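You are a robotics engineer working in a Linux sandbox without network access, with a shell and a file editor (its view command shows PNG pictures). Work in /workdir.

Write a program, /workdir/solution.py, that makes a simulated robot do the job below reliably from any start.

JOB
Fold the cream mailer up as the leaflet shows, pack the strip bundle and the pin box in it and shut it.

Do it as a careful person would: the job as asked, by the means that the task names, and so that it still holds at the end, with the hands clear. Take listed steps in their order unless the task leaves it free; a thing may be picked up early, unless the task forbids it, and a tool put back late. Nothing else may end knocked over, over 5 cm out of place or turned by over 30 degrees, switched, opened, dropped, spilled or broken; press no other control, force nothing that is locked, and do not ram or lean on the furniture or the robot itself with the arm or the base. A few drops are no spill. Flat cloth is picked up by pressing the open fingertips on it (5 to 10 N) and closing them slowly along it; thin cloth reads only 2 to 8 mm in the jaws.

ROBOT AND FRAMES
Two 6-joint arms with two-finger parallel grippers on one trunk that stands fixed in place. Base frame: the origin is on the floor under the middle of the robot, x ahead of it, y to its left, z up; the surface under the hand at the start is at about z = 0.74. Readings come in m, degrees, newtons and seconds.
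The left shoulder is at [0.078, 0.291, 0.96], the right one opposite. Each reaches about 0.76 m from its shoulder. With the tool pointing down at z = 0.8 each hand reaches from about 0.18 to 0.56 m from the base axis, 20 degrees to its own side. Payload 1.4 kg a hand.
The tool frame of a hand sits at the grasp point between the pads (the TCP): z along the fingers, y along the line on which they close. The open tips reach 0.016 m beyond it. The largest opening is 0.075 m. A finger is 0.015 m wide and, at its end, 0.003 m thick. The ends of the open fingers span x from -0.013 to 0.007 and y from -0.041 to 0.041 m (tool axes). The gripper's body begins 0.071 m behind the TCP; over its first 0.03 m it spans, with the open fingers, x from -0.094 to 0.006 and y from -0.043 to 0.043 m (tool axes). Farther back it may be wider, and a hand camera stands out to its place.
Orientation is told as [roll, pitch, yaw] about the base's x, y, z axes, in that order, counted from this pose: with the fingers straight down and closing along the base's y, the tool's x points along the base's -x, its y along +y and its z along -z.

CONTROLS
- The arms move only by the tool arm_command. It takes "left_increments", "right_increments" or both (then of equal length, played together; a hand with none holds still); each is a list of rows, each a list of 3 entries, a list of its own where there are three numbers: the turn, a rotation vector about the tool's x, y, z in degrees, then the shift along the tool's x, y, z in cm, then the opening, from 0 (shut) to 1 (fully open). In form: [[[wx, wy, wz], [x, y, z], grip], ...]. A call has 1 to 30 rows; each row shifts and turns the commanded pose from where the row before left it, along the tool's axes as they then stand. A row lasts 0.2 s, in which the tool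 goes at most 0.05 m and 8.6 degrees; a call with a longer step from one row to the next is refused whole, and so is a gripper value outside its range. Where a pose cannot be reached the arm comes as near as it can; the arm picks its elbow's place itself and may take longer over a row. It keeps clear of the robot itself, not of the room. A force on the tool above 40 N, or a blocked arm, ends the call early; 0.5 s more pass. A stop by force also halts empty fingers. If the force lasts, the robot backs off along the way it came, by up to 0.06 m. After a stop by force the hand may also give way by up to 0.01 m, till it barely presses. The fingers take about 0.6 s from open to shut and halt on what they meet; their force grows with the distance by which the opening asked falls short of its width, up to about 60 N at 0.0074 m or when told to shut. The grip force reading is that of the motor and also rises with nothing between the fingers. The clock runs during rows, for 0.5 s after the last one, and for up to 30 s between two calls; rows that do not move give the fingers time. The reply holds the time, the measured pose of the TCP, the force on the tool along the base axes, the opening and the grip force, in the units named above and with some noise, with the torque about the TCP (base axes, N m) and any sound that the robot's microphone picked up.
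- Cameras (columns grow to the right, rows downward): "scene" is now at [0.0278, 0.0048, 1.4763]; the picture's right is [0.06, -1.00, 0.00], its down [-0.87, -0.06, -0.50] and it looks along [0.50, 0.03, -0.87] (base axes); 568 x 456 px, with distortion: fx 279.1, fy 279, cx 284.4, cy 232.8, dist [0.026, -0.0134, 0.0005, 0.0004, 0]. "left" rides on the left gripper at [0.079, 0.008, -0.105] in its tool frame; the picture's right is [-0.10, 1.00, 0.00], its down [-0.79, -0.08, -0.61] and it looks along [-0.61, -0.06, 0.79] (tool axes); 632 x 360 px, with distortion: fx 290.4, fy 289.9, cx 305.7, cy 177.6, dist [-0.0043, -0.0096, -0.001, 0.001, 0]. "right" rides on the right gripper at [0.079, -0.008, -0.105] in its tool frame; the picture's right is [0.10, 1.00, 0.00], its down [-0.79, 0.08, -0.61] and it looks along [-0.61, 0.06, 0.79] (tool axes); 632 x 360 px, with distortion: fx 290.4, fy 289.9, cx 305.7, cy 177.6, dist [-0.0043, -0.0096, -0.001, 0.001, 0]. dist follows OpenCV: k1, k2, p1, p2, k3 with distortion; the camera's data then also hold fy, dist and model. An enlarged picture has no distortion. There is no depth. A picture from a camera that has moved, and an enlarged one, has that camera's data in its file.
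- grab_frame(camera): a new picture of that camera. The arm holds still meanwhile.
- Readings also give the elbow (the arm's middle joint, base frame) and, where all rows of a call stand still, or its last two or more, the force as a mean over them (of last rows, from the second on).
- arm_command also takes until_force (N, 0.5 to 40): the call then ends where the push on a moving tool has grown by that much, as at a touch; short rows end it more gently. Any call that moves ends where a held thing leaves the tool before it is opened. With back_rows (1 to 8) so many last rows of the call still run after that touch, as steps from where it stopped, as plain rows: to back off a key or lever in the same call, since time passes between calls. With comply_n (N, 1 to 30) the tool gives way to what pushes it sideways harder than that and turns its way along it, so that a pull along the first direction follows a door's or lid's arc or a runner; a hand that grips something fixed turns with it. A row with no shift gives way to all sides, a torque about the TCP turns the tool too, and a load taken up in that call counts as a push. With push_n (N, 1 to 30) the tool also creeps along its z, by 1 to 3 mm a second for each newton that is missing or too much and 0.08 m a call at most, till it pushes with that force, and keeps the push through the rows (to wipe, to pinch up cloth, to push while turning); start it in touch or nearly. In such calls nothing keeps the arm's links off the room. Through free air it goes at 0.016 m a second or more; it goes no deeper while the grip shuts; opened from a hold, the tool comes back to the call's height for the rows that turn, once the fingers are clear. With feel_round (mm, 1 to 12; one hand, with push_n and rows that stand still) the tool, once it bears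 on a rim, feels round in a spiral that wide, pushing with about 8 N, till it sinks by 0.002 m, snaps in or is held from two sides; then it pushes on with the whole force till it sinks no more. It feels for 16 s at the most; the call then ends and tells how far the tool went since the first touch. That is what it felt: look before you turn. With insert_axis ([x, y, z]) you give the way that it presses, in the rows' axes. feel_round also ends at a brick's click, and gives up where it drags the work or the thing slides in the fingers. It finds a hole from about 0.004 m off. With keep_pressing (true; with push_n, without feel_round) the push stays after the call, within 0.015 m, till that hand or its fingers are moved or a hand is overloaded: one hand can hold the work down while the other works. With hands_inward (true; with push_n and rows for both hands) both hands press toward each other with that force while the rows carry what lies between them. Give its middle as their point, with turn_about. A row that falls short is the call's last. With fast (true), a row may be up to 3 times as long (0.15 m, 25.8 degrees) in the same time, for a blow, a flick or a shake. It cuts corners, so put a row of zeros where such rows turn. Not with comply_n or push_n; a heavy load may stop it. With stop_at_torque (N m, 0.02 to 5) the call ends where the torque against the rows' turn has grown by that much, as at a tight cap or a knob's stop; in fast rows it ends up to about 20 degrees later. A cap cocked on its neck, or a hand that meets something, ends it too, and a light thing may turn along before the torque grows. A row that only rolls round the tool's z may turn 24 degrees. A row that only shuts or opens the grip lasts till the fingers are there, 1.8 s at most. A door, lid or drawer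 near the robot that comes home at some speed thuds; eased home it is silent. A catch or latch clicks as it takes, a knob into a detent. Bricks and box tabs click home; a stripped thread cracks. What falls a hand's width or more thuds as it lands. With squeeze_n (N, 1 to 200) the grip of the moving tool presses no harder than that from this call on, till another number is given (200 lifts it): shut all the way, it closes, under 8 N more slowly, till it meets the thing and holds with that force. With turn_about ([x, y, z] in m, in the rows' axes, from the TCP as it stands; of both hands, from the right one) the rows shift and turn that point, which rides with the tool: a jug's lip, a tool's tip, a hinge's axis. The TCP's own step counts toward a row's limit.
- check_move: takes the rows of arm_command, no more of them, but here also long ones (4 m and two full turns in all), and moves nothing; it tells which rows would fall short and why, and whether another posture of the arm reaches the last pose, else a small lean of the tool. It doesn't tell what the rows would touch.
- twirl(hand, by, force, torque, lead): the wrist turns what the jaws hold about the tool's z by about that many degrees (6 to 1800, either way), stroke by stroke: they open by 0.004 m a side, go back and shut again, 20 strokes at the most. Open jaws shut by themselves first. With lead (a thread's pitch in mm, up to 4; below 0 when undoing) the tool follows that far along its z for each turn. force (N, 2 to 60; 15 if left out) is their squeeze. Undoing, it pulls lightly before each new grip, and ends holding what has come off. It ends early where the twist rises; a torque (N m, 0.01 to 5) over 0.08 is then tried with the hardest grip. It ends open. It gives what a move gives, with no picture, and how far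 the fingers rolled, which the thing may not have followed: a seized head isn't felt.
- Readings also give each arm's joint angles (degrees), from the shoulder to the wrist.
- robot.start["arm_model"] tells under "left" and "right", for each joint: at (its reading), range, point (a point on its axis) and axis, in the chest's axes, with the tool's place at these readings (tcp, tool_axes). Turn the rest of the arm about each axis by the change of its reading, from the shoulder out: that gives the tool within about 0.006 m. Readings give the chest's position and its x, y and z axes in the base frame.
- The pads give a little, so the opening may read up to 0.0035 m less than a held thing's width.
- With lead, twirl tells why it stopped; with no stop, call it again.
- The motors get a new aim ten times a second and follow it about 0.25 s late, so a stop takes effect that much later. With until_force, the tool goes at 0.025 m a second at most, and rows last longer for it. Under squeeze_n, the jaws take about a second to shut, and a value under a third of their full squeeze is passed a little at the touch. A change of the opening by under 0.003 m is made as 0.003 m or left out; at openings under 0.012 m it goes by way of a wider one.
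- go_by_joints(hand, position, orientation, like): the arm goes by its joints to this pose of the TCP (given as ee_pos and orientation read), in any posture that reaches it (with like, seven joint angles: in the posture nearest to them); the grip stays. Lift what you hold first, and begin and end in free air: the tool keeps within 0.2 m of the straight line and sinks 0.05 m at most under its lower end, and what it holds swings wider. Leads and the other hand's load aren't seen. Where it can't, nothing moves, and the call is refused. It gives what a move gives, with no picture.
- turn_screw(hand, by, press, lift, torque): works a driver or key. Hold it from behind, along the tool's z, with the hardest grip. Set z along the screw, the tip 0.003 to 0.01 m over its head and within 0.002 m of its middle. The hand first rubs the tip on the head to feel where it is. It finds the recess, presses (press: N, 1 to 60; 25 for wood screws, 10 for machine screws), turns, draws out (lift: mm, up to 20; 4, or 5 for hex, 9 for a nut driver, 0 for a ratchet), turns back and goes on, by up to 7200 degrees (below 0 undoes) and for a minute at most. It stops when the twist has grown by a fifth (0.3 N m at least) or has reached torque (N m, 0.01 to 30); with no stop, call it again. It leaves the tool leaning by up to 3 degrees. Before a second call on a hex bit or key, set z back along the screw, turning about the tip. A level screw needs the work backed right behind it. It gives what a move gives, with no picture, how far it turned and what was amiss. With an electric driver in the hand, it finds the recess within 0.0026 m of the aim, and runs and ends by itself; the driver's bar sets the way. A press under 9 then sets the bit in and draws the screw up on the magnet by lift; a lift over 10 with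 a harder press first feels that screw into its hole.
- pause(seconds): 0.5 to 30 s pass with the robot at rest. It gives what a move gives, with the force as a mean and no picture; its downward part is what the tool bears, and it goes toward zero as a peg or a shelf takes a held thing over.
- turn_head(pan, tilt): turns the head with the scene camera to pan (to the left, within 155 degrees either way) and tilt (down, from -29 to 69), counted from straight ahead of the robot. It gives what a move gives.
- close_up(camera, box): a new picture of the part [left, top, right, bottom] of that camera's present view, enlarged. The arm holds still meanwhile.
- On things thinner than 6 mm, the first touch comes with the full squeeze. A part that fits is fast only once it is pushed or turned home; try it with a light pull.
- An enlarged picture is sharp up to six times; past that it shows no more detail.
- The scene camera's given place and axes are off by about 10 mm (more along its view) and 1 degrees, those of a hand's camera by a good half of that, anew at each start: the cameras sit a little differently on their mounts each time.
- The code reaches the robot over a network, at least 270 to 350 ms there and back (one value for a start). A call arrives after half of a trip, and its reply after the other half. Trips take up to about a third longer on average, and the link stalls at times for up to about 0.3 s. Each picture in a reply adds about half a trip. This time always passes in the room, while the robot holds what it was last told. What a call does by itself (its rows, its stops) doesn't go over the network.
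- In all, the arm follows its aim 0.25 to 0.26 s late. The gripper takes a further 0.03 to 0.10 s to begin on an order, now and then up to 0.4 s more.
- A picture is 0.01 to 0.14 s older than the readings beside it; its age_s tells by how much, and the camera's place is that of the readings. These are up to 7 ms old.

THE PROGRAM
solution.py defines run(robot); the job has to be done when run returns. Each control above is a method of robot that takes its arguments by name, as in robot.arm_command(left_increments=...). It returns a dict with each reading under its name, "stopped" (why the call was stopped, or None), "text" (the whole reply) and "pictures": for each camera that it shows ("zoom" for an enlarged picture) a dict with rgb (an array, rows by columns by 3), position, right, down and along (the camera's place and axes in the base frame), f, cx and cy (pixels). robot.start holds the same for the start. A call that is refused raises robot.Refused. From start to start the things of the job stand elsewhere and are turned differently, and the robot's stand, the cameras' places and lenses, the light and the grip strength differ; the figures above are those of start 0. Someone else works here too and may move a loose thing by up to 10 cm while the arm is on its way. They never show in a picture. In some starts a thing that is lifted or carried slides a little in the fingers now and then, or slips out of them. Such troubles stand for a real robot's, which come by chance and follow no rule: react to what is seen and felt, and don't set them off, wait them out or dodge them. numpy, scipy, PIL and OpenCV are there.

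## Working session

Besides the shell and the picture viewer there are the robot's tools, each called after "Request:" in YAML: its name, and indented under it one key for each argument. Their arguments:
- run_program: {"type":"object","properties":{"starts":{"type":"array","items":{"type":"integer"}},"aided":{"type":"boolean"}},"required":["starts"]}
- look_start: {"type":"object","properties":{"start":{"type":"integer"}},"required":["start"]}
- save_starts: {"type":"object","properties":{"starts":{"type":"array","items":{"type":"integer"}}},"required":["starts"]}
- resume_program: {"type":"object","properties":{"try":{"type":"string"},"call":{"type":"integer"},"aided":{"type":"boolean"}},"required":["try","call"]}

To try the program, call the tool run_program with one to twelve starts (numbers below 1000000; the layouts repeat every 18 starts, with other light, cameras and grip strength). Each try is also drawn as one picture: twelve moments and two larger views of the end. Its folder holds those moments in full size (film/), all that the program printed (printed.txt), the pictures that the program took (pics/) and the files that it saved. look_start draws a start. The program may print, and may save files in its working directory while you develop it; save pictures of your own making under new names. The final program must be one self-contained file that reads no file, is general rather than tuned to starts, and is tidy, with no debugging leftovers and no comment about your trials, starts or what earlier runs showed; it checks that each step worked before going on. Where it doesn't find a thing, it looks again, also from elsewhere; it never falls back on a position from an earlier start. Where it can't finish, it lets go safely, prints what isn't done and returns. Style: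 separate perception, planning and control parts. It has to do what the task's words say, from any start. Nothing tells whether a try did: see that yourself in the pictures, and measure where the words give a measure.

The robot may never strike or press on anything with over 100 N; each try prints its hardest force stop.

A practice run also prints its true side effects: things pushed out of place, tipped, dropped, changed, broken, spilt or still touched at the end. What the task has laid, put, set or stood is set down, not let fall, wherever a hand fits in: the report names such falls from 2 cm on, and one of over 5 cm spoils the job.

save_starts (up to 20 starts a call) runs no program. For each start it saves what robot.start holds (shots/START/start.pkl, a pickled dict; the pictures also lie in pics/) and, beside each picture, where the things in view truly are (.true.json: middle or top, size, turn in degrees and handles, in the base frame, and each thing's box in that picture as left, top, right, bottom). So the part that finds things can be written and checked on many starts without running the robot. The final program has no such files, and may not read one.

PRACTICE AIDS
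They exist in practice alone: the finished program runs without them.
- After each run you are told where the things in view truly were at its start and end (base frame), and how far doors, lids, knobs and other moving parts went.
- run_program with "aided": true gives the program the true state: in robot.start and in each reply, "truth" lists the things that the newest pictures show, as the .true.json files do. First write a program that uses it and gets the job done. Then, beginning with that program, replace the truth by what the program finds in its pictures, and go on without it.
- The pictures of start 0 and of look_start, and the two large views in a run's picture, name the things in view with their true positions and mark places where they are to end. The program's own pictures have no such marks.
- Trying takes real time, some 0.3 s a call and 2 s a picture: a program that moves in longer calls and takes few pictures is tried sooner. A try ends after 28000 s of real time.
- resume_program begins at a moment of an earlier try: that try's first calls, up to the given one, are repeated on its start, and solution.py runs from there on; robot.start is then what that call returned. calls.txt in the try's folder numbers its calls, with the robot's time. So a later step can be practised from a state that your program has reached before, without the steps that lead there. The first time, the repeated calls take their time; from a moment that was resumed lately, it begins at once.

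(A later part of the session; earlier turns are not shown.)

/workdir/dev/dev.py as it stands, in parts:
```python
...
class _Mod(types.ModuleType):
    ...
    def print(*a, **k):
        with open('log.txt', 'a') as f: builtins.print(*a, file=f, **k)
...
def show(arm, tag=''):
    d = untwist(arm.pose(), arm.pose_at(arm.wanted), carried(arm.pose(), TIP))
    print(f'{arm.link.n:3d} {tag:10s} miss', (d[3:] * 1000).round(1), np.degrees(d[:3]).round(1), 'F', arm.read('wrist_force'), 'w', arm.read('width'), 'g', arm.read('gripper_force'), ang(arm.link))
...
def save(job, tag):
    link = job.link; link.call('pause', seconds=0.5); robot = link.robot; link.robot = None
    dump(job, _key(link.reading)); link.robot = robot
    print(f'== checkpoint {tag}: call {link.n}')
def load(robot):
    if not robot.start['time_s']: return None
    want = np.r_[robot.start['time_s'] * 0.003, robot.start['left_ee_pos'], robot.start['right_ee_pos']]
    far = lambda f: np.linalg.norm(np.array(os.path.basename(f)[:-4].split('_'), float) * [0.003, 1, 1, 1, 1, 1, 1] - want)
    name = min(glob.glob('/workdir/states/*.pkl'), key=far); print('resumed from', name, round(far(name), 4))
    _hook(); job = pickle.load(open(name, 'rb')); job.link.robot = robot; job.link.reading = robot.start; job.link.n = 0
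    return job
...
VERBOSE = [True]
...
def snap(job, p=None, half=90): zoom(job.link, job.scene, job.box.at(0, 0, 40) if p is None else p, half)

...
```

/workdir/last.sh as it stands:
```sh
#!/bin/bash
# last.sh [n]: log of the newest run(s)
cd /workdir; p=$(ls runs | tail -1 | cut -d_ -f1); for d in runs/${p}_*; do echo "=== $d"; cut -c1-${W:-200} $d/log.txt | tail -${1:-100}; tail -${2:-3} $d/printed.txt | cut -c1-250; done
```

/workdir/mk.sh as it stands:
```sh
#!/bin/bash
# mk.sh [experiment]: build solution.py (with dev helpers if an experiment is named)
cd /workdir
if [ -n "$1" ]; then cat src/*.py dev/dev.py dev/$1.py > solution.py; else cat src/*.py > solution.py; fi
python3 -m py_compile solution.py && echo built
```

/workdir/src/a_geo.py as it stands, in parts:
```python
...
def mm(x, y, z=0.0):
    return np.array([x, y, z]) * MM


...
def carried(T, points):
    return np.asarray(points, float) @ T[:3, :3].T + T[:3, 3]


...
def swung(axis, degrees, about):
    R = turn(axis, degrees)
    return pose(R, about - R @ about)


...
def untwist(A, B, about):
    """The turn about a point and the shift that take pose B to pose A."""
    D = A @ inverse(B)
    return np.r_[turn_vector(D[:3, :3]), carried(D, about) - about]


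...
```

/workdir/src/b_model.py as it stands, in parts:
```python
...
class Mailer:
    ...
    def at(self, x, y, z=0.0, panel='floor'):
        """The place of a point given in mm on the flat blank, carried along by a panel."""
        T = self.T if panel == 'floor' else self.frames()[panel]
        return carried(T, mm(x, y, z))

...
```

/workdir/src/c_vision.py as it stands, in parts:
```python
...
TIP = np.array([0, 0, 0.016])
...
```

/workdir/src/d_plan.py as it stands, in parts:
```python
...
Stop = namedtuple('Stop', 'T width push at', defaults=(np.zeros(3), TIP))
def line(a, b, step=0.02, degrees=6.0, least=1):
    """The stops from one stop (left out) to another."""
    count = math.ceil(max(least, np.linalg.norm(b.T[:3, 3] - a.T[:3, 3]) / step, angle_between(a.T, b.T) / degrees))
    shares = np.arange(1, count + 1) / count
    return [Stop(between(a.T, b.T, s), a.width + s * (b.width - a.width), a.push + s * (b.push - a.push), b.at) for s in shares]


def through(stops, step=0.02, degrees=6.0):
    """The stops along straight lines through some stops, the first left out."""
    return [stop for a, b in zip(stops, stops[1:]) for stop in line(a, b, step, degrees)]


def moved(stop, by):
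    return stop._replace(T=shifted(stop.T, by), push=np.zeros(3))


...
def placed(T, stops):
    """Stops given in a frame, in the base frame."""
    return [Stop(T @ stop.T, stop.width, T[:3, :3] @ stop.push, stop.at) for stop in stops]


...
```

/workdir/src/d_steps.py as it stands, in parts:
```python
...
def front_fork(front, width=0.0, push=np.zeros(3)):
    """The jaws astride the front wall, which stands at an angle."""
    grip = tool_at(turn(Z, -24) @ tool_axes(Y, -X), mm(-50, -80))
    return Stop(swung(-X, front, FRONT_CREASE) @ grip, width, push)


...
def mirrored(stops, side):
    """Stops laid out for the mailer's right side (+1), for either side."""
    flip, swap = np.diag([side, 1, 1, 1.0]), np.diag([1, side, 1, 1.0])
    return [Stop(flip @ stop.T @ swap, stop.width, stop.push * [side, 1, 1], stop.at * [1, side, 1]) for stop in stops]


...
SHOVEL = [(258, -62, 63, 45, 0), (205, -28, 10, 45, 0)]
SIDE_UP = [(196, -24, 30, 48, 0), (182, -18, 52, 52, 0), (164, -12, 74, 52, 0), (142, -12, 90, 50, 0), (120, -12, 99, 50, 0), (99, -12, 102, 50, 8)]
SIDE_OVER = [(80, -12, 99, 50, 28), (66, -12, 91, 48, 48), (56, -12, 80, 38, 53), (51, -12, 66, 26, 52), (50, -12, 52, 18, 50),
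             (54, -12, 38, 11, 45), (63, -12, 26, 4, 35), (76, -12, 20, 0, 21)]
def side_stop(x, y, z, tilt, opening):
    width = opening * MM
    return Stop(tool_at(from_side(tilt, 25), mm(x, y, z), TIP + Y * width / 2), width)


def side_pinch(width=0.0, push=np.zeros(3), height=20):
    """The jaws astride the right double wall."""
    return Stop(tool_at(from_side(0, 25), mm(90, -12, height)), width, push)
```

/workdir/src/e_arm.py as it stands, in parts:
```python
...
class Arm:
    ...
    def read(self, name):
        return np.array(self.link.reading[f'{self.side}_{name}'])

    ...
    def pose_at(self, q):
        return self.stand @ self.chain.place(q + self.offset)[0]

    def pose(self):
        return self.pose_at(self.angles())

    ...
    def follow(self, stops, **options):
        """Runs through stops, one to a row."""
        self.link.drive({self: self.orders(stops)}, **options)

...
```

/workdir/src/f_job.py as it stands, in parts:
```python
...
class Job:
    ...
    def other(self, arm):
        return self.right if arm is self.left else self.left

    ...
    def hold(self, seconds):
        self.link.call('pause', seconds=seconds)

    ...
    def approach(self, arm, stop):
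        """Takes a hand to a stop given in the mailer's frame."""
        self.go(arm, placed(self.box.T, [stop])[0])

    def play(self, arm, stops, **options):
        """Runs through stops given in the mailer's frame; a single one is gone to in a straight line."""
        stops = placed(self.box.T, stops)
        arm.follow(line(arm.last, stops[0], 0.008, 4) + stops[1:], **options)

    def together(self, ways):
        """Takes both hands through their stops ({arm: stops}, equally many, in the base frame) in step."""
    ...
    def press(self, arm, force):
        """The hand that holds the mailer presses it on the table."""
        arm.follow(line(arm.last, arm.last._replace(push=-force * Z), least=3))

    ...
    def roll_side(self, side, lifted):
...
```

View /workdir/runs/037_start12/film.png

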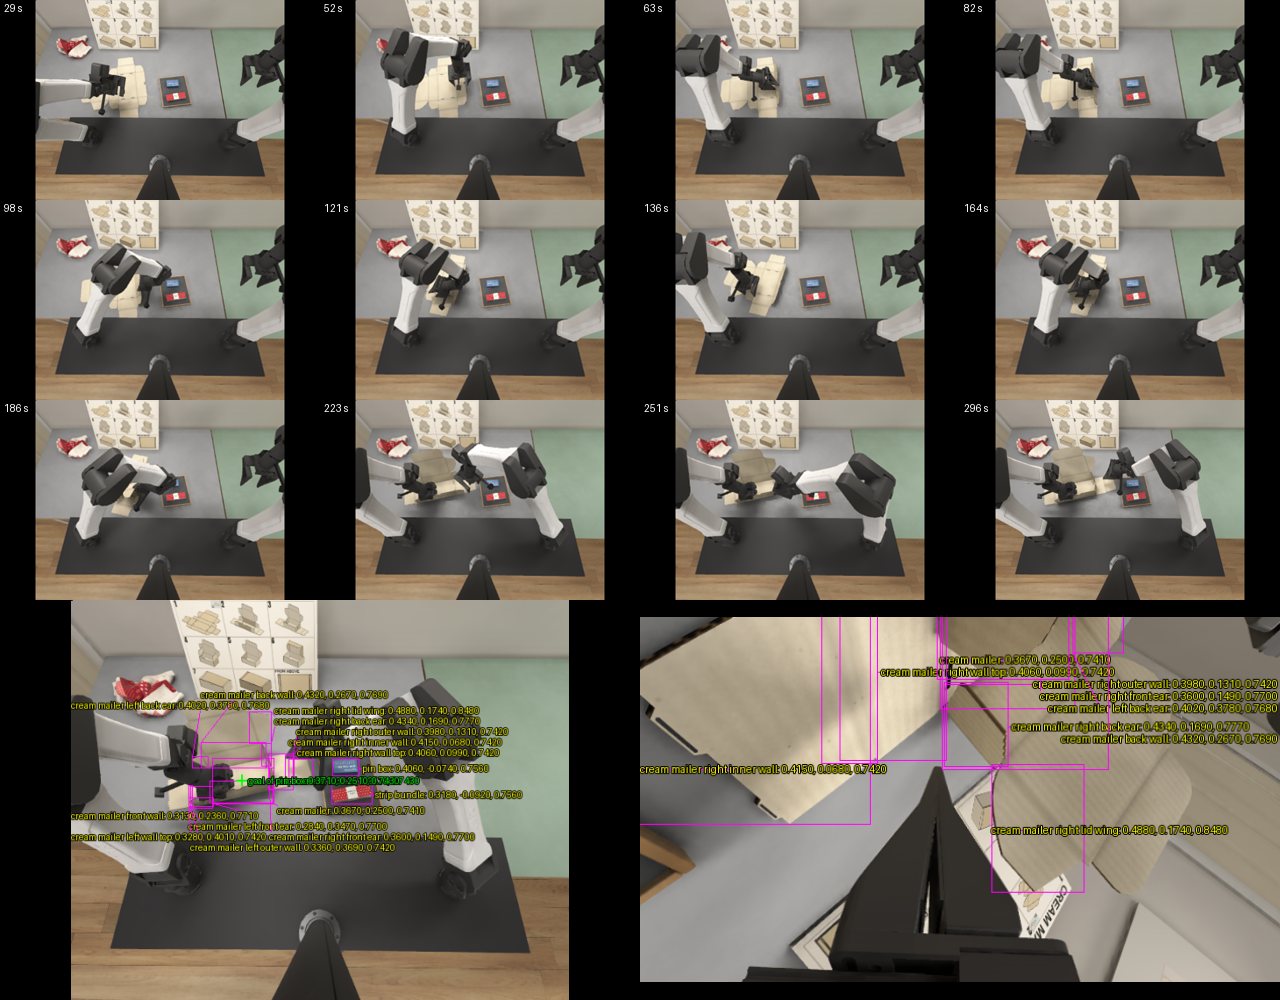

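```bash
cd /workdir && python3 tools.py -c 2 -s 1 runs/037_start12/pics/145_zoom.png runs/037_start12/look_015.png runs/037_start12/look_011.png runs/037_start12/look_007.png; cat tools.py lib.py; cat tmp/ikmap.py
```

```text
import sys,glob,os
from PIL import Image, ImageDraw
def sheet(files,out='tmp/a.png',cols=3,scale=1.0):
    ims=[Image.open(f).convert('RGB') for f in files]
    ims=[i.resize((int(i.width*scale),int(i.height*scale)),Image.LANCZOS) for i in ims]
    w=max(i.width for i in ims); h=max(i.height for i in ims)
    rows=(len(ims)+cols-1)//cols
    W=Image.new('RGB',(w*min(cols,len(ims)),h*rows))
    for k,(i,f) in enumerate(zip(ims,files)):
        ImageDraw.Draw(i).text((3,3),os.path.basename(f)[:-4],fill=(255,255,0))
        W.paste(i,((k%cols)*w,(k//cols)*h))
    W.save(out)
if __name__=='__main__':
    a=sys.argv[1:]
    cols=3;scale=1.0
    while a and a[0].startswith('-'):
        if a[0]=='-c': cols=int(a[1])
        if a[0]=='-s': scale=float(a[1])
        a=a[2:]
    sheet(a,cols=cols,scale=scale)
import glob as _g
for _f in sorted(_g.glob('/workdir/src/*.py'))+['/workdir/dev/dev.py']: exec(compile(open(_f).read(),_f,'exec'))
def grid(ims,cols,out='/workdir/tmp/a.png'):
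    h=max(i.shape[0] for i in ims); w=max(i.shape[1] for i in ims); W=np.zeros((h*((len(ims)+cols-1)//cols),w*cols,3),np.uint8)
    for k,i in enumerate(ims): W[k//cols*h:k//cols*h+i.shape[0],k%cols*w:k%cols*w+i.shape[1]]=i
    cv2.imwrite(out,W[...,::-1])
exec(open('/workdir/lib.py').read())
s0=pickle.load(open('/workdir/shots/12/start.pkl','rb'))
CH=Chain(s0['arm_model']['left'],np.array(s0['chest position']))
def P(x,y,z=0): return np.array([x,y,z],float)*MM
RS=np.arange(.20,.561,.03); YS=np.arange(-180,180,10)
def fmap(Ts):
    Ts=np.array(Ts); B=np.array([[pose(turn(Z,y),[.06+r,.3,.7415]) for y in YS] for r in RS])
    return CH.solve(B[:,:,None]@Ts,0)[1].min(-1)
def showmap(name,*maps):
    print(name); print('     '+''.join('%-3d'%(y//10) if y%30==0 else '' for y in YS))
    for i,r in enumerate(RS):
        print('%.2f '%r+'  |  '.join(''.join('#' if v>12 else '+' if v>5 else '-' if v>0 else '.' for v in M[i]) for M in maps))
def axes(along,xdir):
    z=unit(along); x=unit(xdir-z*(xdir@z)); return np.c_[x,np.cross(z,x),z]
from scipy.spatial import ConvexHull
PARTN=['A1','A2','A3','A4','B1','B2','B3','B4','rack','motor','cam','stalk']
def cloud(step=2.0):
    out={}
    for n in NAMES:
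        o=SHAPE.outline[n]; lo,hi=o.min(0),o.max(0)
        g=np.stack(np.meshgrid(np.arange(lo[0],hi[0],step*MM),np.arange(lo[1],hi[1],step*MM)),-1).reshape(-1,2); g=g[in_polygon(g,o)]
        e=[a+s*(b-a) for a,b in zip(o,np.roll(o,-1,0)) for s in np.linspace(0,1,int(np.linalg.norm(b-a)/MM)+2)]
        g=np.r_[g,e]; out[n]=np.r_[np.c_[g,0*g[:,0]+HALF],np.c_[g,0*g[:,0]-HALF]]
    return out
CLOUD=cloud(3)
def clear(T,w,angles,limit=6,box=np.eye(4)):
    """pairs closer than limit mm. fingers: +y = P, -y = N"""
    fr=Mailer(box,angles).frames(); W=inverse(T); res=[]
    pts={n:carried(W@fr[n],CLOUD[n]) for n in NAMES}
    for k,part in enumerate(hand_parts(w)):
        nm=['P1','P2','P3','P4','N1','N2','N3','N4','rack','motor','cam','stalk'][k]
        E=ConvexHull(part).equations; lo,hi=part.min(0)-limit*MM,part.max(0)+limit*MM
        z=(carried(T,part)[:,2].min()+HALF)/MM
        if z<limit: res.append((nm,'table',z))
        for n,p in pts.items():
            p=p[np.all((p>lo)&(p<hi),1)]
            if len(p):
                d=(p@E[:,:3].T+E[:,3]).max(1).min()/MM
                if d<limit: res.append((nm,n,d))
    return ' '.join(f'{a}:{b}={d:.0f}' for a,b,d in res)
def pmap(Ts,w=0.0,head=-15):
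    """IK spare, limited by the platform"""
    Ts=np.array(Ts); B=np.array([[pose(turn(Z,y+head),np.array([.06,.3,.7415])+r*level(head)) for y in YS] for r in RS])
    T=B[:,:,None]@Ts; q,s=CH.solve(T,0); b=hand_balls(w)
    c=b[:,:3]@np.swapaxes(T[...,:3,:3],-1,-2)+T[...,None,:3,3]
    gap=(np.maximum(c[...,0]-PLATFORM[0],c[...,2]-PLATFORM[1])-b[:,3]).min(-1)
    return np.minimum(s,gap*1000-3).min(-1)
def mini(name,maps,lo=-60,hi=60,r0=.29,r1=.47):
    k=(YS>=lo)&(YS<=hi); print(name,f'(yaw_rel {lo}..{hi})')
    for i,r in enumerate(RS):
        if r0-.001<=r<=r1+.001: print('%.2f '%r+' | '.join(''.join('#' if v>12 else '+' if v>5 else '-' if v>0 else '.' for v in M[i][k]) for M in maps))
CR=Chain(s0['arm_model']['right'],np.array(s0['chest position']))
XS=np.arange(.28,.461,.03); YY=np.arange(.34,-.01,-.03)
def wmap(ch,stops,yaw):
    Ts=np.array([s.T for s in stops]); B=np.array([[pose(turn(Z,yaw),[x,y,.7415]) for y in YY] for x in XS[::-1]])
    T=B[:,:,None]@Ts; q,s=ch.solve(T,0); b=hand_balls(.03)
    c=b[:,:3]@np.swapaxes(T[...,:3,:3],-1,-2)+T[...,None,:3,3]
    gap=(np.maximum(c[...,0]-PLATFORM[0],c[...,2]-PLATFORM[1])-b[:,3]).min(-1)
    return np.minimum(s,gap*1000-3).min(-1)
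def wshow(name,maps):
    print(name,'(cols y=.34...01)')
    for i,x in enumerate(XS[::-1]): print('%.2f '%x+' | '.join(''.join('#' if v>12 else '+' if v>5 else '-' if v>0 else '.' for v in M[i]) for M in maps))
def hands(a,b):
    A,B=hand_balls(a.width),hand_balls(b.width)
    return round(1000*(cdist(carried(a.T,A[:,:3]),carried(b.T,B[:,:3]))-A[:,3:]-B[:,3]).min())
```

View /workdir/tmp/a.png

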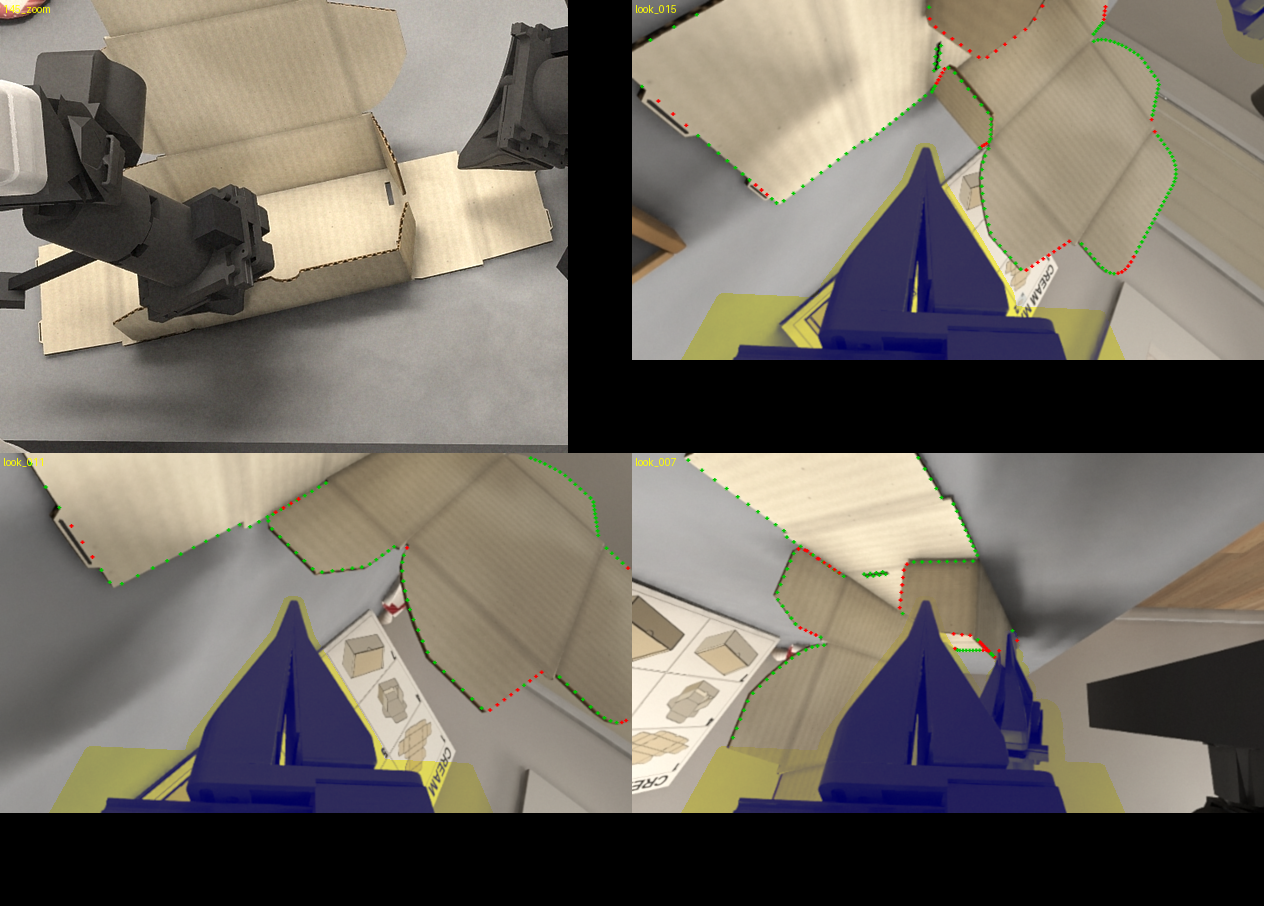

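```bash
cd /workdir && tail -5 runs/037_start12/calls.txt | cut -c1-150; cat > dev/e16.py <<'E'
def _up(self, arm):
    show(arm,'seen'); snap(self, self.box.at(90,0,40), 60)
Job.look_up=_up
def run(robot):
    job=load(robot); L,R,link=job.left,job.right,job.link
    job.hold(0.5)
    try:
        job.roll_side(1, pose(np.eye(3), Z*0.045))
        save(job,'rolled')
    except Trouble as e:
        print('TROUBLE', e); traceback.print_exc(file=open('log.txt','a')); snap(job)
E
./mk.sh e16
```

```text
108 288.9 s pause
109 293.1 s arm_command
110 293.4 s grab_frame
111 294.1 s close_up
112 295.5 s pause
built
```

Request:
resume_program:
  try: "037_start12"
  call: 112
  aided: true

```text
start 12: the program ran to its end; ended at 326 s after 23 calls; force stops 0; side effects: kit box front is still touched; kit box right front ear is still touched; picture: runs/038_start12/film.png
truly, at the start (base frame, m): cream mailer middle [0.396, 0.21, 0.741], turned 9.0 degrees; strip bundle middle [0.318, -0.092, 0.756], turned 101.0 degrees; cream mailer inside top [0.396, 0.214, 0.743], turned 9.0 degrees; pin box middle [0.406, -0.074, 0.756], turned 94.0 degrees; cream mailer left back ear middle [0.27, 0.276, 0.741], turned to 0.0 degrees (shut 90.0, open 0.0); cream mailer left outer wall middle [0.275, 0.191, 0.741], turned to -0.0 degrees (shut 90.0, open 0.0); cream mailer back wall middle [0.383, 0.295, 0.741], turned to -0.0 degrees (shut 90.0, open 0.0); cream mailer left wall top middle [0.242, 0.186, 0.741], turned to 0.0 degrees (shut 90.0, open 0.0); cream mailer left lid wing middle [0.267, 0.363, 0.741], turned to 0.0 degrees (shut 90.0, open 0.0); cream mailer left inner wall middle [0.21, 0.181, 0.741], turned to 0.0 degrees (shut 90.0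, open 0.0); cream mailer lid middle [0.37, 0.378, 0.741], turned to -0.0 degrees (shut 90.0, open 0.0); cream mailer left front ear middle [0.296, 0.108, 0.741], turned to -0.0 degrees (shut 90.0, open 0.0); cream mailer front wall middle [0.41, 0.125, 0.741], turned to 0.0 degrees (shut 90.0, open 0.0); cream mailer right back ear middle [0.496, 0.311, 0.741], turned to 0.0 degrees (shut 90.0, open 0.0); cream mailer tuck flap middle [0.357, 0.458, 0.741], turned to -0.0 degrees (shut 90.0, open 0.0); cream mailer right lid wing middle [0.472, 0.395, 0.741], turned to 0.0 degrees (shut 90.0, open 0.0)
truly, at the end (base frame, m): cream mailer middle [0.367, 0.252, 0.741], turned -75.0 degrees; strip bundle middle [0.318, -0.092, 0.756], turned 101.0 degrees; cream mailer inside top [0.371, 0.253, 0.743], turned -75.0 degrees; pin box middle [0.406, -0.074, 0.756], turned 94.0 degrees; cream mailer right front ear middle [0.36, 0.157, 0.77], turned to 89.6 degrees (shut 90.0, open 0.0); cream mailer right outer wall middle [0.4, 0.134, 0.743], turned to 3.1 degrees (shut 90.0, open 0.0); cream mailer front wall middle [0.312, 0.237, 0.771], turned to 89.9 degrees (shut 90.0, open 0.0); cream mailer left front ear middle [0.282, 0.348, 0.77], turned to 0.0 degrees (shut 90.0, open 0.0); cream mailer right back ear middle [0.435, 0.172, 0.777], turned to 76.8 degrees (shut 90.0, open 0.0); cream mailer right wall top middle [0.408, 0.103, 0.747], turned to 32.6 degrees (shut 90.0, open 0.0); cream mailer left outer wall middle [0.334, 0.371, 0.742], turned to 0.5 degrees (shut 90.0, open 0.0); cream mailer right inner wall middle [0.415, 0.077, 0.765], turned to -0.8 degrees (shut 90.0, open 0.0); cream mailer left wall top middle [0.325, 0.402, 0.742], turned to 0.9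 degrees (shut 90.0, open 0.0); cream mailer back wall middle [0.432, 0.27, 0.769], turned to 68.7 degrees (shut 90.0, open 0.0); cream mailer left back ear middle [0.399, 0.38, 0.768], turned to 2.7 degrees (shut 90.0, open 0.0); cream mailer right lid wing middle [0.489, 0.178, 0.849], turned to 0.2 degrees (shut 90.0, open 0.0)
truly, parts that move: cream mailer left back ear turns from 90 (shut) to 0 (open) degrees: 0 at the start, 0 to 2.7 on the way, 2.7 at the end; cream mailer left outer wall turns from 90 (shut) to 0 (open) degrees: -0 at the start, -0 to 0.5 on the way, 0.5 at the end; cream mailer back wall turns from 90 (shut) to 0 (open) degrees: -0 at the start, -0 to 74.7 on the way, 68.7 at the end; cream mailer left wall top turns from 90 (shut) to 0 (open) degrees: 0 at the start, 0 to 1 on the way, 0.9 at the end; cream mailer left lid wing turns from 90 (shut) to 0 (open) degrees: 0 at the start, -0.3 to 0 on the way, -0.3 at the end; cream mailer left inner wall turns from 90 (shut) to 0 (open) degrees: 0 at the start, -0.1 to 0 on the way, -0.1 at the end; cream mailer lid turns from 90 (shut) to 0 (open) degrees: -0 at the start, -0 to 0.5 on the way, 0.5 at the end; cream mailer left front ear turns from 90 (shut) to 0 (open) degrees: -0 at the start, -0 to -0 on the way, 0 at the end
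```

```bash
cd /workdir && W=260 ./last.sh; python3 tools.py -c 4 -s 0.6 runs/038*/pics/*zoom.png
```

```text
=== runs/038_start12
resumed from /workdir/states/295.5_0.2963_0.2935_0.7777_0.4199_0.1076_0.8071.pkl 0.0002
  3 seen       miss [-3.4 -0.1 -2.1] [-0.2  0.6 -0. ] F [ 2.2  2.2 -2.3] w 0.0 g 38.8 front=64 back=68 ear_f+=76 ear_b-=3 top-=1 | [0.368, 0.248, 0.766] -75.0 t25
  5 r1085      miss [-1.  -1.  -1.8] [-0.3  0.2 -0.3] F [-1.8 -3.2  2.4] w 0.0 g 38.9 front=64 back=68 ear_f+=76 ear_b+=77 ear_b-=3 top-=1 | [0.368, 0.248, 0.766] -75.0 t25
  5 seen       miss [-1.  -1.  -1.8] [-0.3  0.2 -0.3] F [-1.8 -3.2  2.4] w 0.0 g 38.9 front=64 back=68 ear_f+=76 ear_b+=77 ear_b-=3 top-=1 | [0.368, 0.248, 0.766] -75.0 t25
  7 seen       miss [ -5.7  -6.6 -11.1] [-1.5  1.5 -0.4] F [-0.3 -0.2 -2.5] w 0.0 g 39.0 front=89 back=69 ear_f+=75 ear_b+=77 outer+=16 top+=15 inner+=13 ear_b-=3 top-=1 | [0.366, 0.252, 0.742] -74.0 t0
  9 r1091      miss [  1.6  -8.6 -10.2] [-2.   0.5 -1.1] F [-0.9 -3.1 -1.8] w 0.0 g 38.8 front=89 back=69 ear_f+=77 ear_b+=77 outer+=16 top+=65 inner+=12 ear_b-=3 top-=1 | [0.367, 0.252, 0.741] -74.0 t0
  9 seen       miss [  1.6  -8.6 -10.2] [-2.   0.5 -1.1] F [-0.9 -3.1 -1.8] w 0.0 g 38.8 front=89 back=69 ear_f+=77 ear_b+=77 outer+=16 top+=65 inner+=12 ear_b-=3 top-=1 | [0.367, 0.252, 0.741] -74.0 t0
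 11 r1091      miss [-1.6 -0.8 -2.1] [-0.2  0.1  0.1] F [-3.3 -4.5  1.3] w 0.008 g 0.0 front=90 back=69 ear_f+=76 ear_b+=77 outer+=3 top+=33 inner+=-1 ear_b-=3 top-=1 | [0.367, 0.252, 0.741] -74.0 t0
 11 seen       miss [-1.6 -0.8 -2.1] [-0.2  0.1  0.1] F [-3.3 -4.5  1.3] w 0.008 g 0.0 front=90 back=69 ear_f+=76 ear_b+=77 outer+=3 top+=33 inner+=-1 ear_b-=3 top-=1 | [0.367, 0.252, 0.741] -74.0 t0
 13 r1091      miss [-0.8 -1.6 -2. ] [-0.3  0.2 -0.2] F [-2.5 -3.5  1. ] w 0.0476 g 0.0 front=90 back=69 ear_f+=76 ear_b+=77 outer+=3 top+=33 inner+=-1 ear_b-=3 top-=1 | [0.367, 0.252, 0.741] -74.0 t0
 13 seen       miss [-0.8 -1.6 -2. ] [-0.3  0.2 -0.2] F [-2.5 -3.5  1. ] w 0.0476 g 0.0 front=90 back=69 ear_f+=76 ear_b+=77 outer+=3 top+=33 inner+=-1 ear_b-=3 top-=1 | [0.367, 0.252, 0.741] -74.0 t0
 15 r1091      miss [-2.1 -1.2 -0.9] [-0.4  0.   0.1] F [-3.1 -4.7  0.2] w 0.0536 g 0.3 front=90 back=69 ear_f+=77 ear_b+=77 outer+=3 top+=33 inner+=-1 ear_b-=3 top-=1 | [0.367, 0.252, 0.741] -74.0 t0
 15 seen       miss [-2.1 -1.2 -0.9] [-0.4  0.   0.1] F [-3.1 -4.7  0.2] w 0.0536 g 0.3 front=90 back=69 ear_f+=77 ear_b+=77 outer+=3 top+=33 inner+=-1 ear_b-=3 top-=1 | [0.367, 0.252, 0.741] -74.0 t0
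 17 r1091      miss [-1.2 -0.4 -0.3] [-0.1  0.2 -0.1] F [1.2 1.2 0.8] w 0.0448 g 0.1 front=90 back=69 ear_f+=79 ear_b+=77 outer+=3 top+=33 inner+=-1 ear_b-=3 top-=1 | [0.367, 0.252, 0.741] -74.0 t0
 17 seen       miss [-1.2 -0.4 -0.3] [-0.1  0.2 -0.1] F [1.2 1.2 0.8] w 0.0448 g 0.1 front=90 back=69 ear_f+=79 ear_b+=77 outer+=3 top+=33 inner+=-1 ear_b-=3 top-=1 | [0.367, 0.252, 0.741] -74.0 t0
 19 r1091      miss [-1.  -1.3  0.6] [-0.2  0.1  0.2] F [1.1 2.5 0.1] w 0.0206 g 0.1 front=90 back=69 ear_f+=81 ear_b+=77 outer+=3 top+=33 inner+=-1 ear_b-=3 top-=1 | [0.367, 0.252, 0.741] -75.0 t0
 19 seen       miss [-1.  -1.3  0.6] [-0.2  0.1  0.2] F [1.1 2.5 0.1] w 0.0206 g 0.1 front=90 back=69 ear_f+=81 ear_b+=77 outer+=3 top+=33 inner+=-1 ear_b-=3 top-=1 | [0.367, 0.252, 0.741] -75.0 t0
 21 r1093      miss [-1.5  0.9 -2.2] [-0.  -0.1  0.3] F [1.3 4.5 0.3] w 0.0021 g 50.7 front=90 back=69 ear_f+=90 ear_b+=77 outer+=3 top+=33 inner+=-1 ear_b-=3 top-=1 | [0.367, 0.252, 0.741] -75.0 t0
 21 seen       miss [-1.5  0.9 -2.2] [-0.  -0.1  0.3] F [1.3 4.5 0.3] w 0.0021 g 50.7 front=90 back=69 ear_f+=90 ear_b+=77 outer+=3 top+=33 inner+=-1 ear_b-=3 top-=1 | [0.367, 0.252, 0.741] -75.0 t0
== checkpoint rolled: call 23
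```

View /workdir/tmp/a.png

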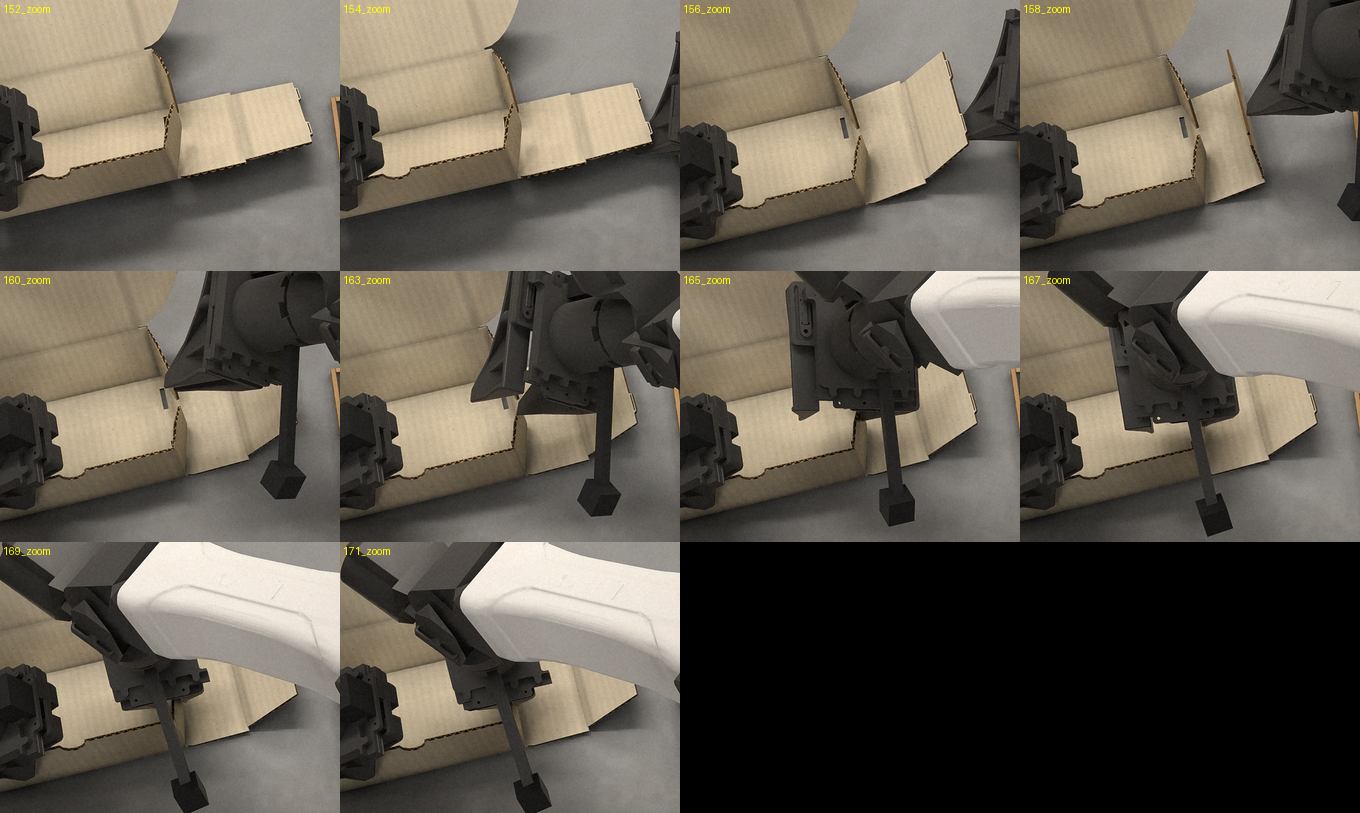

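```bash
cd /workdir && cat > dev/e16.py <<'E'
def up(self, arm, tag=''):
    show(arm,'seen'+tag); snap(self, self.box.at(90,0,40), 60)
def run(robot):
    job=load(robot); L,R,link=job.left,job.right,job.link
    job.hold(0.5); side=1; arm=R; holder=L
    course=lambda rows: mirrored([side_stop(*row) for row in rows], side)
    B=lambda stops: placed(job.box.T,stops)
    try:
        job.approach(arm, course(SHOVEL)[0])
        job.play(holder,[front_fork(72,push=-6*Z)])
        holder.follow(line(holder.last, moved(holder.last,Z*0.04), 0.008, 2))
        job.play(arm, through(course(SHOVEL), 0.01)); up(job,arm)
        job.together({arm:B(course(SIDE_UP[:2])), holder:B([moved(front_fork(72),Z*0.03), front_fork(72,push=-8*Z)])}); up(job,arm)
        job.play(arm, through(course(SIDE_UP[1:4]), 0.008, 4)); up(job,arm)
        job.play(arm, through(course(SIDE_UP[3:]), 0.008, 4)); up(job,arm)
        job.play(holder,[front_fork(a,push=-10*Z) for a in np.linspace(72,90,5)]); up(job,arm)
        save(job,'up')
        rows = SIDE_UP[-1:] + SIDE_OVER
        for k in range(0, len(rows) - 1, 2):
            job.play(arm, through(course(rows[k:k + 3]), 0.008, 4)); up(job,arm)
        job.play(arm, mirrored([side_pinch(w) for w in (0.015, 0.008, 0, 0, 0)], side)); up(job,arm)
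        save(job,'rolled')
    except Trouble as e:
        print('TROUBLE', e); traceback.print_exc(file=open('log.txt','a')); snap(job)
E
./mk.sh e16
```

```text
built
```

Request:
resume_program:
  try: "037_start12"
  call: 112
  aided: true

```text
start 12: the program ran to its end; ended at 309 s after 8 calls; force stops 1, the hardest at 40 N; side effects: kit box front is still touched; kit box right inner is still touched; picture: runs/039_start12/film.png
truly, at the start (base frame, m): cream mailer middle [0.396, 0.21, 0.741], turned 9.0 degrees; strip bundle middle [0.318, -0.092, 0.756], turned 101.0 degrees; cream mailer inside top [0.396, 0.214, 0.743], turned 9.0 degrees; pin box middle [0.406, -0.074, 0.756], turned 94.0 degrees; cream mailer left back ear middle [0.27, 0.276, 0.741], turned to 0.0 degrees (shut 90.0, open 0.0); cream mailer left outer wall middle [0.275, 0.191, 0.741], turned to -0.0 degrees (shut 90.0, open 0.0); cream mailer back wall middle [0.383, 0.295, 0.741], turned to -0.0 degrees (shut 90.0, open 0.0); cream mailer left wall top middle [0.242, 0.186, 0.741], turned to 0.0 degrees (shut 90.0, open 0.0); cream mailer left lid wing middle [0.267, 0.363, 0.741], turned to 0.0 degrees (shut 90.0, open 0.0); cream mailer left inner wall middle [0.21, 0.181, 0.741], turned to 0.0 degrees (shut 90.0, open 0.0); cream mailer lid middle [0.37, 0.378, 0.741], turned to -0.0 degrees (shut 90.0, open 0.0); cream mailer left front ear middle [0.296, 0.108, 0.741], turned to -0.0 degrees (shut 90.0, open 0.0); cream mailer front wall middle [0.41, 0.125, 0.741], turned to 0.0 degrees (shut 90.0, open 0.0); cream mailer right back ear middle [0.496, 0.311, 0.741], turned to 0.0 degrees (shut 90.0, open 0.0); cream mailer tuck flap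 middle [0.357, 0.458, 0.741], turned to -0.0 degrees (shut 90.0, open 0.0); cream mailer right lid wing middle [0.472, 0.395, 0.741], turned to 0.0 degrees (shut 90.0, open 0.0)
truly, at the end (base frame, m): cream mailer middle [0.358, 0.255, 0.742], turned -73.0 degrees; strip bundle middle [0.318, -0.092, 0.756], turned 101.0 degrees; cream mailer inside top [0.362, 0.256, 0.743], turned -73.0 degrees; pin box middle [0.406, -0.074, 0.756], turned 94.0 degrees; cream mailer right inner wall middle [0.411, 0.084, 0.782], turned to 8.2 degrees (shut 90.0, open 0.0); cream mailer front wall middle [0.297, 0.236, 0.77], turned to 73.9 degrees (shut 90.0, open 0.0); cream mailer left front ear middle [0.263, 0.345, 0.769], turned to 0.0 degrees (shut 90.0, open 0.0); cream mailer right wall top middle [0.403, 0.109, 0.763], turned to 9.0 degrees (shut 90.0, open 0.0); cream mailer left outer wall middle [0.322, 0.372, 0.742], turned to 0.4 degrees (shut 90.0, open 0.0); cream mailer right outer wall middle [0.394, 0.139, 0.751], turned to 19.2 degrees (shut 90.0, open 0.0); cream mailer right front ear middle [0.347, 0.151, 0.776], turned to 75.5 degrees (shut 90.0, open 0.0); cream mailer left wall top middle [0.312, 0.404, 0.742], turned to 0.9 degrees (shut 90.0, open 0.0); cream mailer right back ear middle [0.428, 0.176, 0.777], turned to 76.9 degrees (shut 90.0, open 0.0); cream mailer left back ear middle [0.387, 0.384, 0.768], turned to 2.6 degrees (shut 90.0, open 0.0); cream mailer back wall middle [0.422, 0.275, 0.769], turned to 69.1 degrees (shut 90.0, open 0.0); black order tray middle [0.362, -0.085, 0.745], turned 98.0 degrees
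truly, parts that move: cream mailer left back ear turns from 90 (shut) to 0 (open) degrees: 0 at the start, 0 to 2.6 on the way, 2.6 at the end; cream mailer left outer wall turns from 90 (shut) to 0 (open) degrees: -0 at the start, -0 to 0.4 on the way, 0.4 at the end; cream mailer back wall turns from 90 (shut) to 0 (open) degrees: -0 at the start, -0 to 69.1 on the way, 69.1 at the end; cream mailer left wall top turns from 90 (shut) to 0 (open) degrees: 0 at the start, 0 to 0.9 on the way, 0.9 at the end; cream mailer left lid wing turns from 90 (shut) to 0 (open) degrees: 0 at the start, 0 to 0 on the way, 0 at the end; cream mailer left inner wall turns from 90 (shut) to 0 (open) degrees: 0 at the start, -0.1 to 0 on the way, -0.1 at the end; cream mailer lid turns from 90 (shut) to 0 (open) degrees: -0 at the start, -0 to -0 on the way, -0 at the end; cream mailer left front ear turns from 90 (shut) to 0 (open) degrees: -0 at the start, -0 to -0 on the way, 0 at the end
```

```bash
cd /workdir && W=260 ./last.sh | grep -v ' [rl]1[0-9][0-9][0-9] '; python3 tools.py -c 4 -s 0.6 runs/039*/pics/*zoom.png
```

```text
=== runs/039_start12
resumed from /workdir/states/295.5_0.2963_0.2935_0.7777_0.4199_0.1076_0.8071.pkl 0.0002
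  5 seen       miss [-0.7 -1.6 -1.4] [-0.5  0.2 -0.2] F [-2.3 -2.5  3.2] w 0.0 g 39.9 front=50 ear_f+=76 ear_b+=77 ear_b-=3 top-=1 | [0.362, 0.25, 0.763] -75.0 t22
   # 7 stops so far: 1, the hardest at 40 N
   # 7 stopped in row 5 (left hand): the force on the tool passed its limit at 40 N (the readings are from after the stop); the commanded pose is now the measured one
TROUBLE the arm was stopped: stopped in row 5 (left hand): the force on the tool passed its limit at 40 N (the readings are from after the stop); the commanded pose is now the measured one
Traceback (most recent call last):
  File "solution.py", line 1199, in run
    job.together({arm:B(course(SIDE_UP[:2])), holder:B([moved(front_fork(72),Z*0.03), front_fork(72,push=-8*Z)])}); up(job,arm)
    ~~~~~~~~~~~~^^^^^^^^^^^^^^^^^^^^^^^^^^^^^^^^^^^^^^^^^^^^^^^^^^^^^^^^^^^^^^^^^^^^^^^^^^^^^^^^^^^^^^^^^^^^^^^^^^
  File "solution.py", line 946, in together
    self.link.drive({arm: arm.orders(stops) for arm, stops in rows.items()})
    ~~~~~~~~~~~~~~~^^^^^^^^^^^^^^^^^^^^^^^^^^^^^^^^^^^^^^^^^^^^^^^^^^^^^^^^^
  File "solution.py", line 760, in drive
    raise Trouble(f'the arm was stopped: {stopped or "out of reach"}')
<run_path>.Trouble: the arm was stopped: stopped in row 5 (left hand): the force on the tool passed its limit at 40 N (the readings are from after the stop); the commanded pose is now the measured one
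```

View /workdir/tmp/a.png

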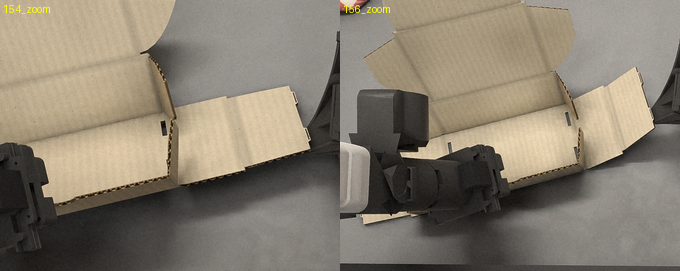

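```bash
cd /workdir && W=260 ./last.sh | head -5; cat runs/039_start12/printed.txt | tail; tail -8 runs/039_start12/calls.txt; ls runs/039_start12/film; python3 tools.py -c 2 -s 1 $(ls runs/039_start12/film/* | tail -2)
```

```text
=== runs/039_start12
resumed from /workdir/states/295.5_0.2963_0.2935_0.7777_0.4199_0.1076_0.8071.pkl 0.0002
  3 l1196      miss [-8.9  0.1 -3.1] [0.1 1.7 0.2] F [3.5 1.1 0.5] w 0.0021 g 51.2 front=73 back=69 ear_f+=76 ear_b-=3 top-=1 | [0.361, 0.25, 0.742] -75.0 t0
  5 r1198      miss [-0.7 -1.6 -1.4] [-0.5  0.2 -0.2] F [-2.3 -2.5  3.2] w 0.0 g 39.9 front=50 ear_f+=76 ear_b+=77 ear_b-=3 top-=1 | [0.362, 0.25, 0.763] -75.0 t22
  5 seen       miss [-0.7 -1.6 -1.4] [-0.5  0.2 -0.2] F [-2.3 -2.5  3.2] w 0.0 g 39.9 front=50 ear_f+=76 ear_b+=77 ear_b-=3 top-=1 | [0.362, 0.25, 0.763] -75.0 t22
113 296.8 s pause
114 298.6 s arm_command
115 300.5 s arm_command
116 302.5 s arm_command
117 305.4 s arm_command
118 305.7 s close_up
119 307.9 s arm_command
120 308.3 s close_up
00_294s.png
01_294s.png
02_294s.png
03_294s.png
04_294s.png
05_294s.png
06_309s.png
07_309s.png
08_309s.png
09_309s.png
10_309s.png
11_309s.png
```

View /workdir/tmp/a.png

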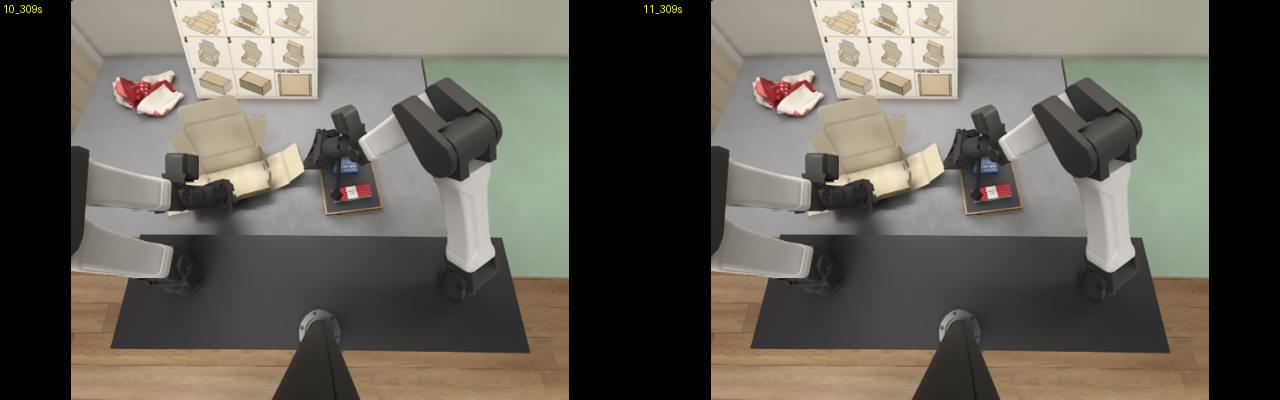

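```bash
cd /workdir && cat > dev/e16.py <<'E'
def up(self, arm, tag=''):
    show(arm,'seen'+tag); a=self.other(arm); d=untwist(a.pose(), a.pose_at(a.wanted), carried(a.pose(), TIP)); print('         holder',(d[3:]*1000).round(1),np.degrees(d[:3]).round(1),a.read('wrist_force')); snap(self, self.box.at(90,0,40), 60)
def run(robot):
    job=load(robot); L,R,link=job.left,job.right,job.link; VERBOSE[0]=False
    job.hold(0.5); side=1; arm=R; holder=L
    course=lambda rows: mirrored([side_stop(*row) for row in rows], side)
    B=lambda stops: placed(job.box.T,stops)
    tip=lambda a,f=80: Stop(swung(-Y,a,mm(-93,0,0))@front_fork(f).T,0.0)
    try:
        job.approach(arm, course(SHOVEL)[0]); up(job,arm)
        job.play(holder,[front_fork(90)]*2+[front_fork(85),front_fork(80)]+[tip(a) for a in (2,4,6,8)]); up(job,arm)
        job.play(arm, through(course(SHOVEL), 0.01)); up(job,arm)
        job.together({arm:B(course(SIDE_UP[:2])), holder:B([tip(6), tip(0)])}); up(job,arm)
        job.press(holder,8); up(job,arm)
        job.play(arm, through(course(SIDE_UP[1:4]), 0.008, 4)); up(job,arm)
        job.play(arm, through(course(SIDE_UP[3:]), 0.008, 4)); up(job,arm)
        job.play(holder,[front_fork(a,push=-10*Z) for a in np.linspace(80,90,5)]); up(job,arm)
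        save(job,'up')
        rows = SIDE_UP[-1:] + SIDE_OVER
        for k in range(0, len(rows) - 1, 2):
            job.play(arm, through(course(rows[k:k + 3]), 0.008, 4)); up(job,arm)
        job.play(arm, mirrored([side_pinch(w) for w in (0.015, 0.008, 0, 0, 0)], side)); up(job,arm)
        save(job,'rolled')
    except Trouble as e:
        print('TROUBLE', e); up(job,arm)
E
./mk.sh e16
```

```text
built
```

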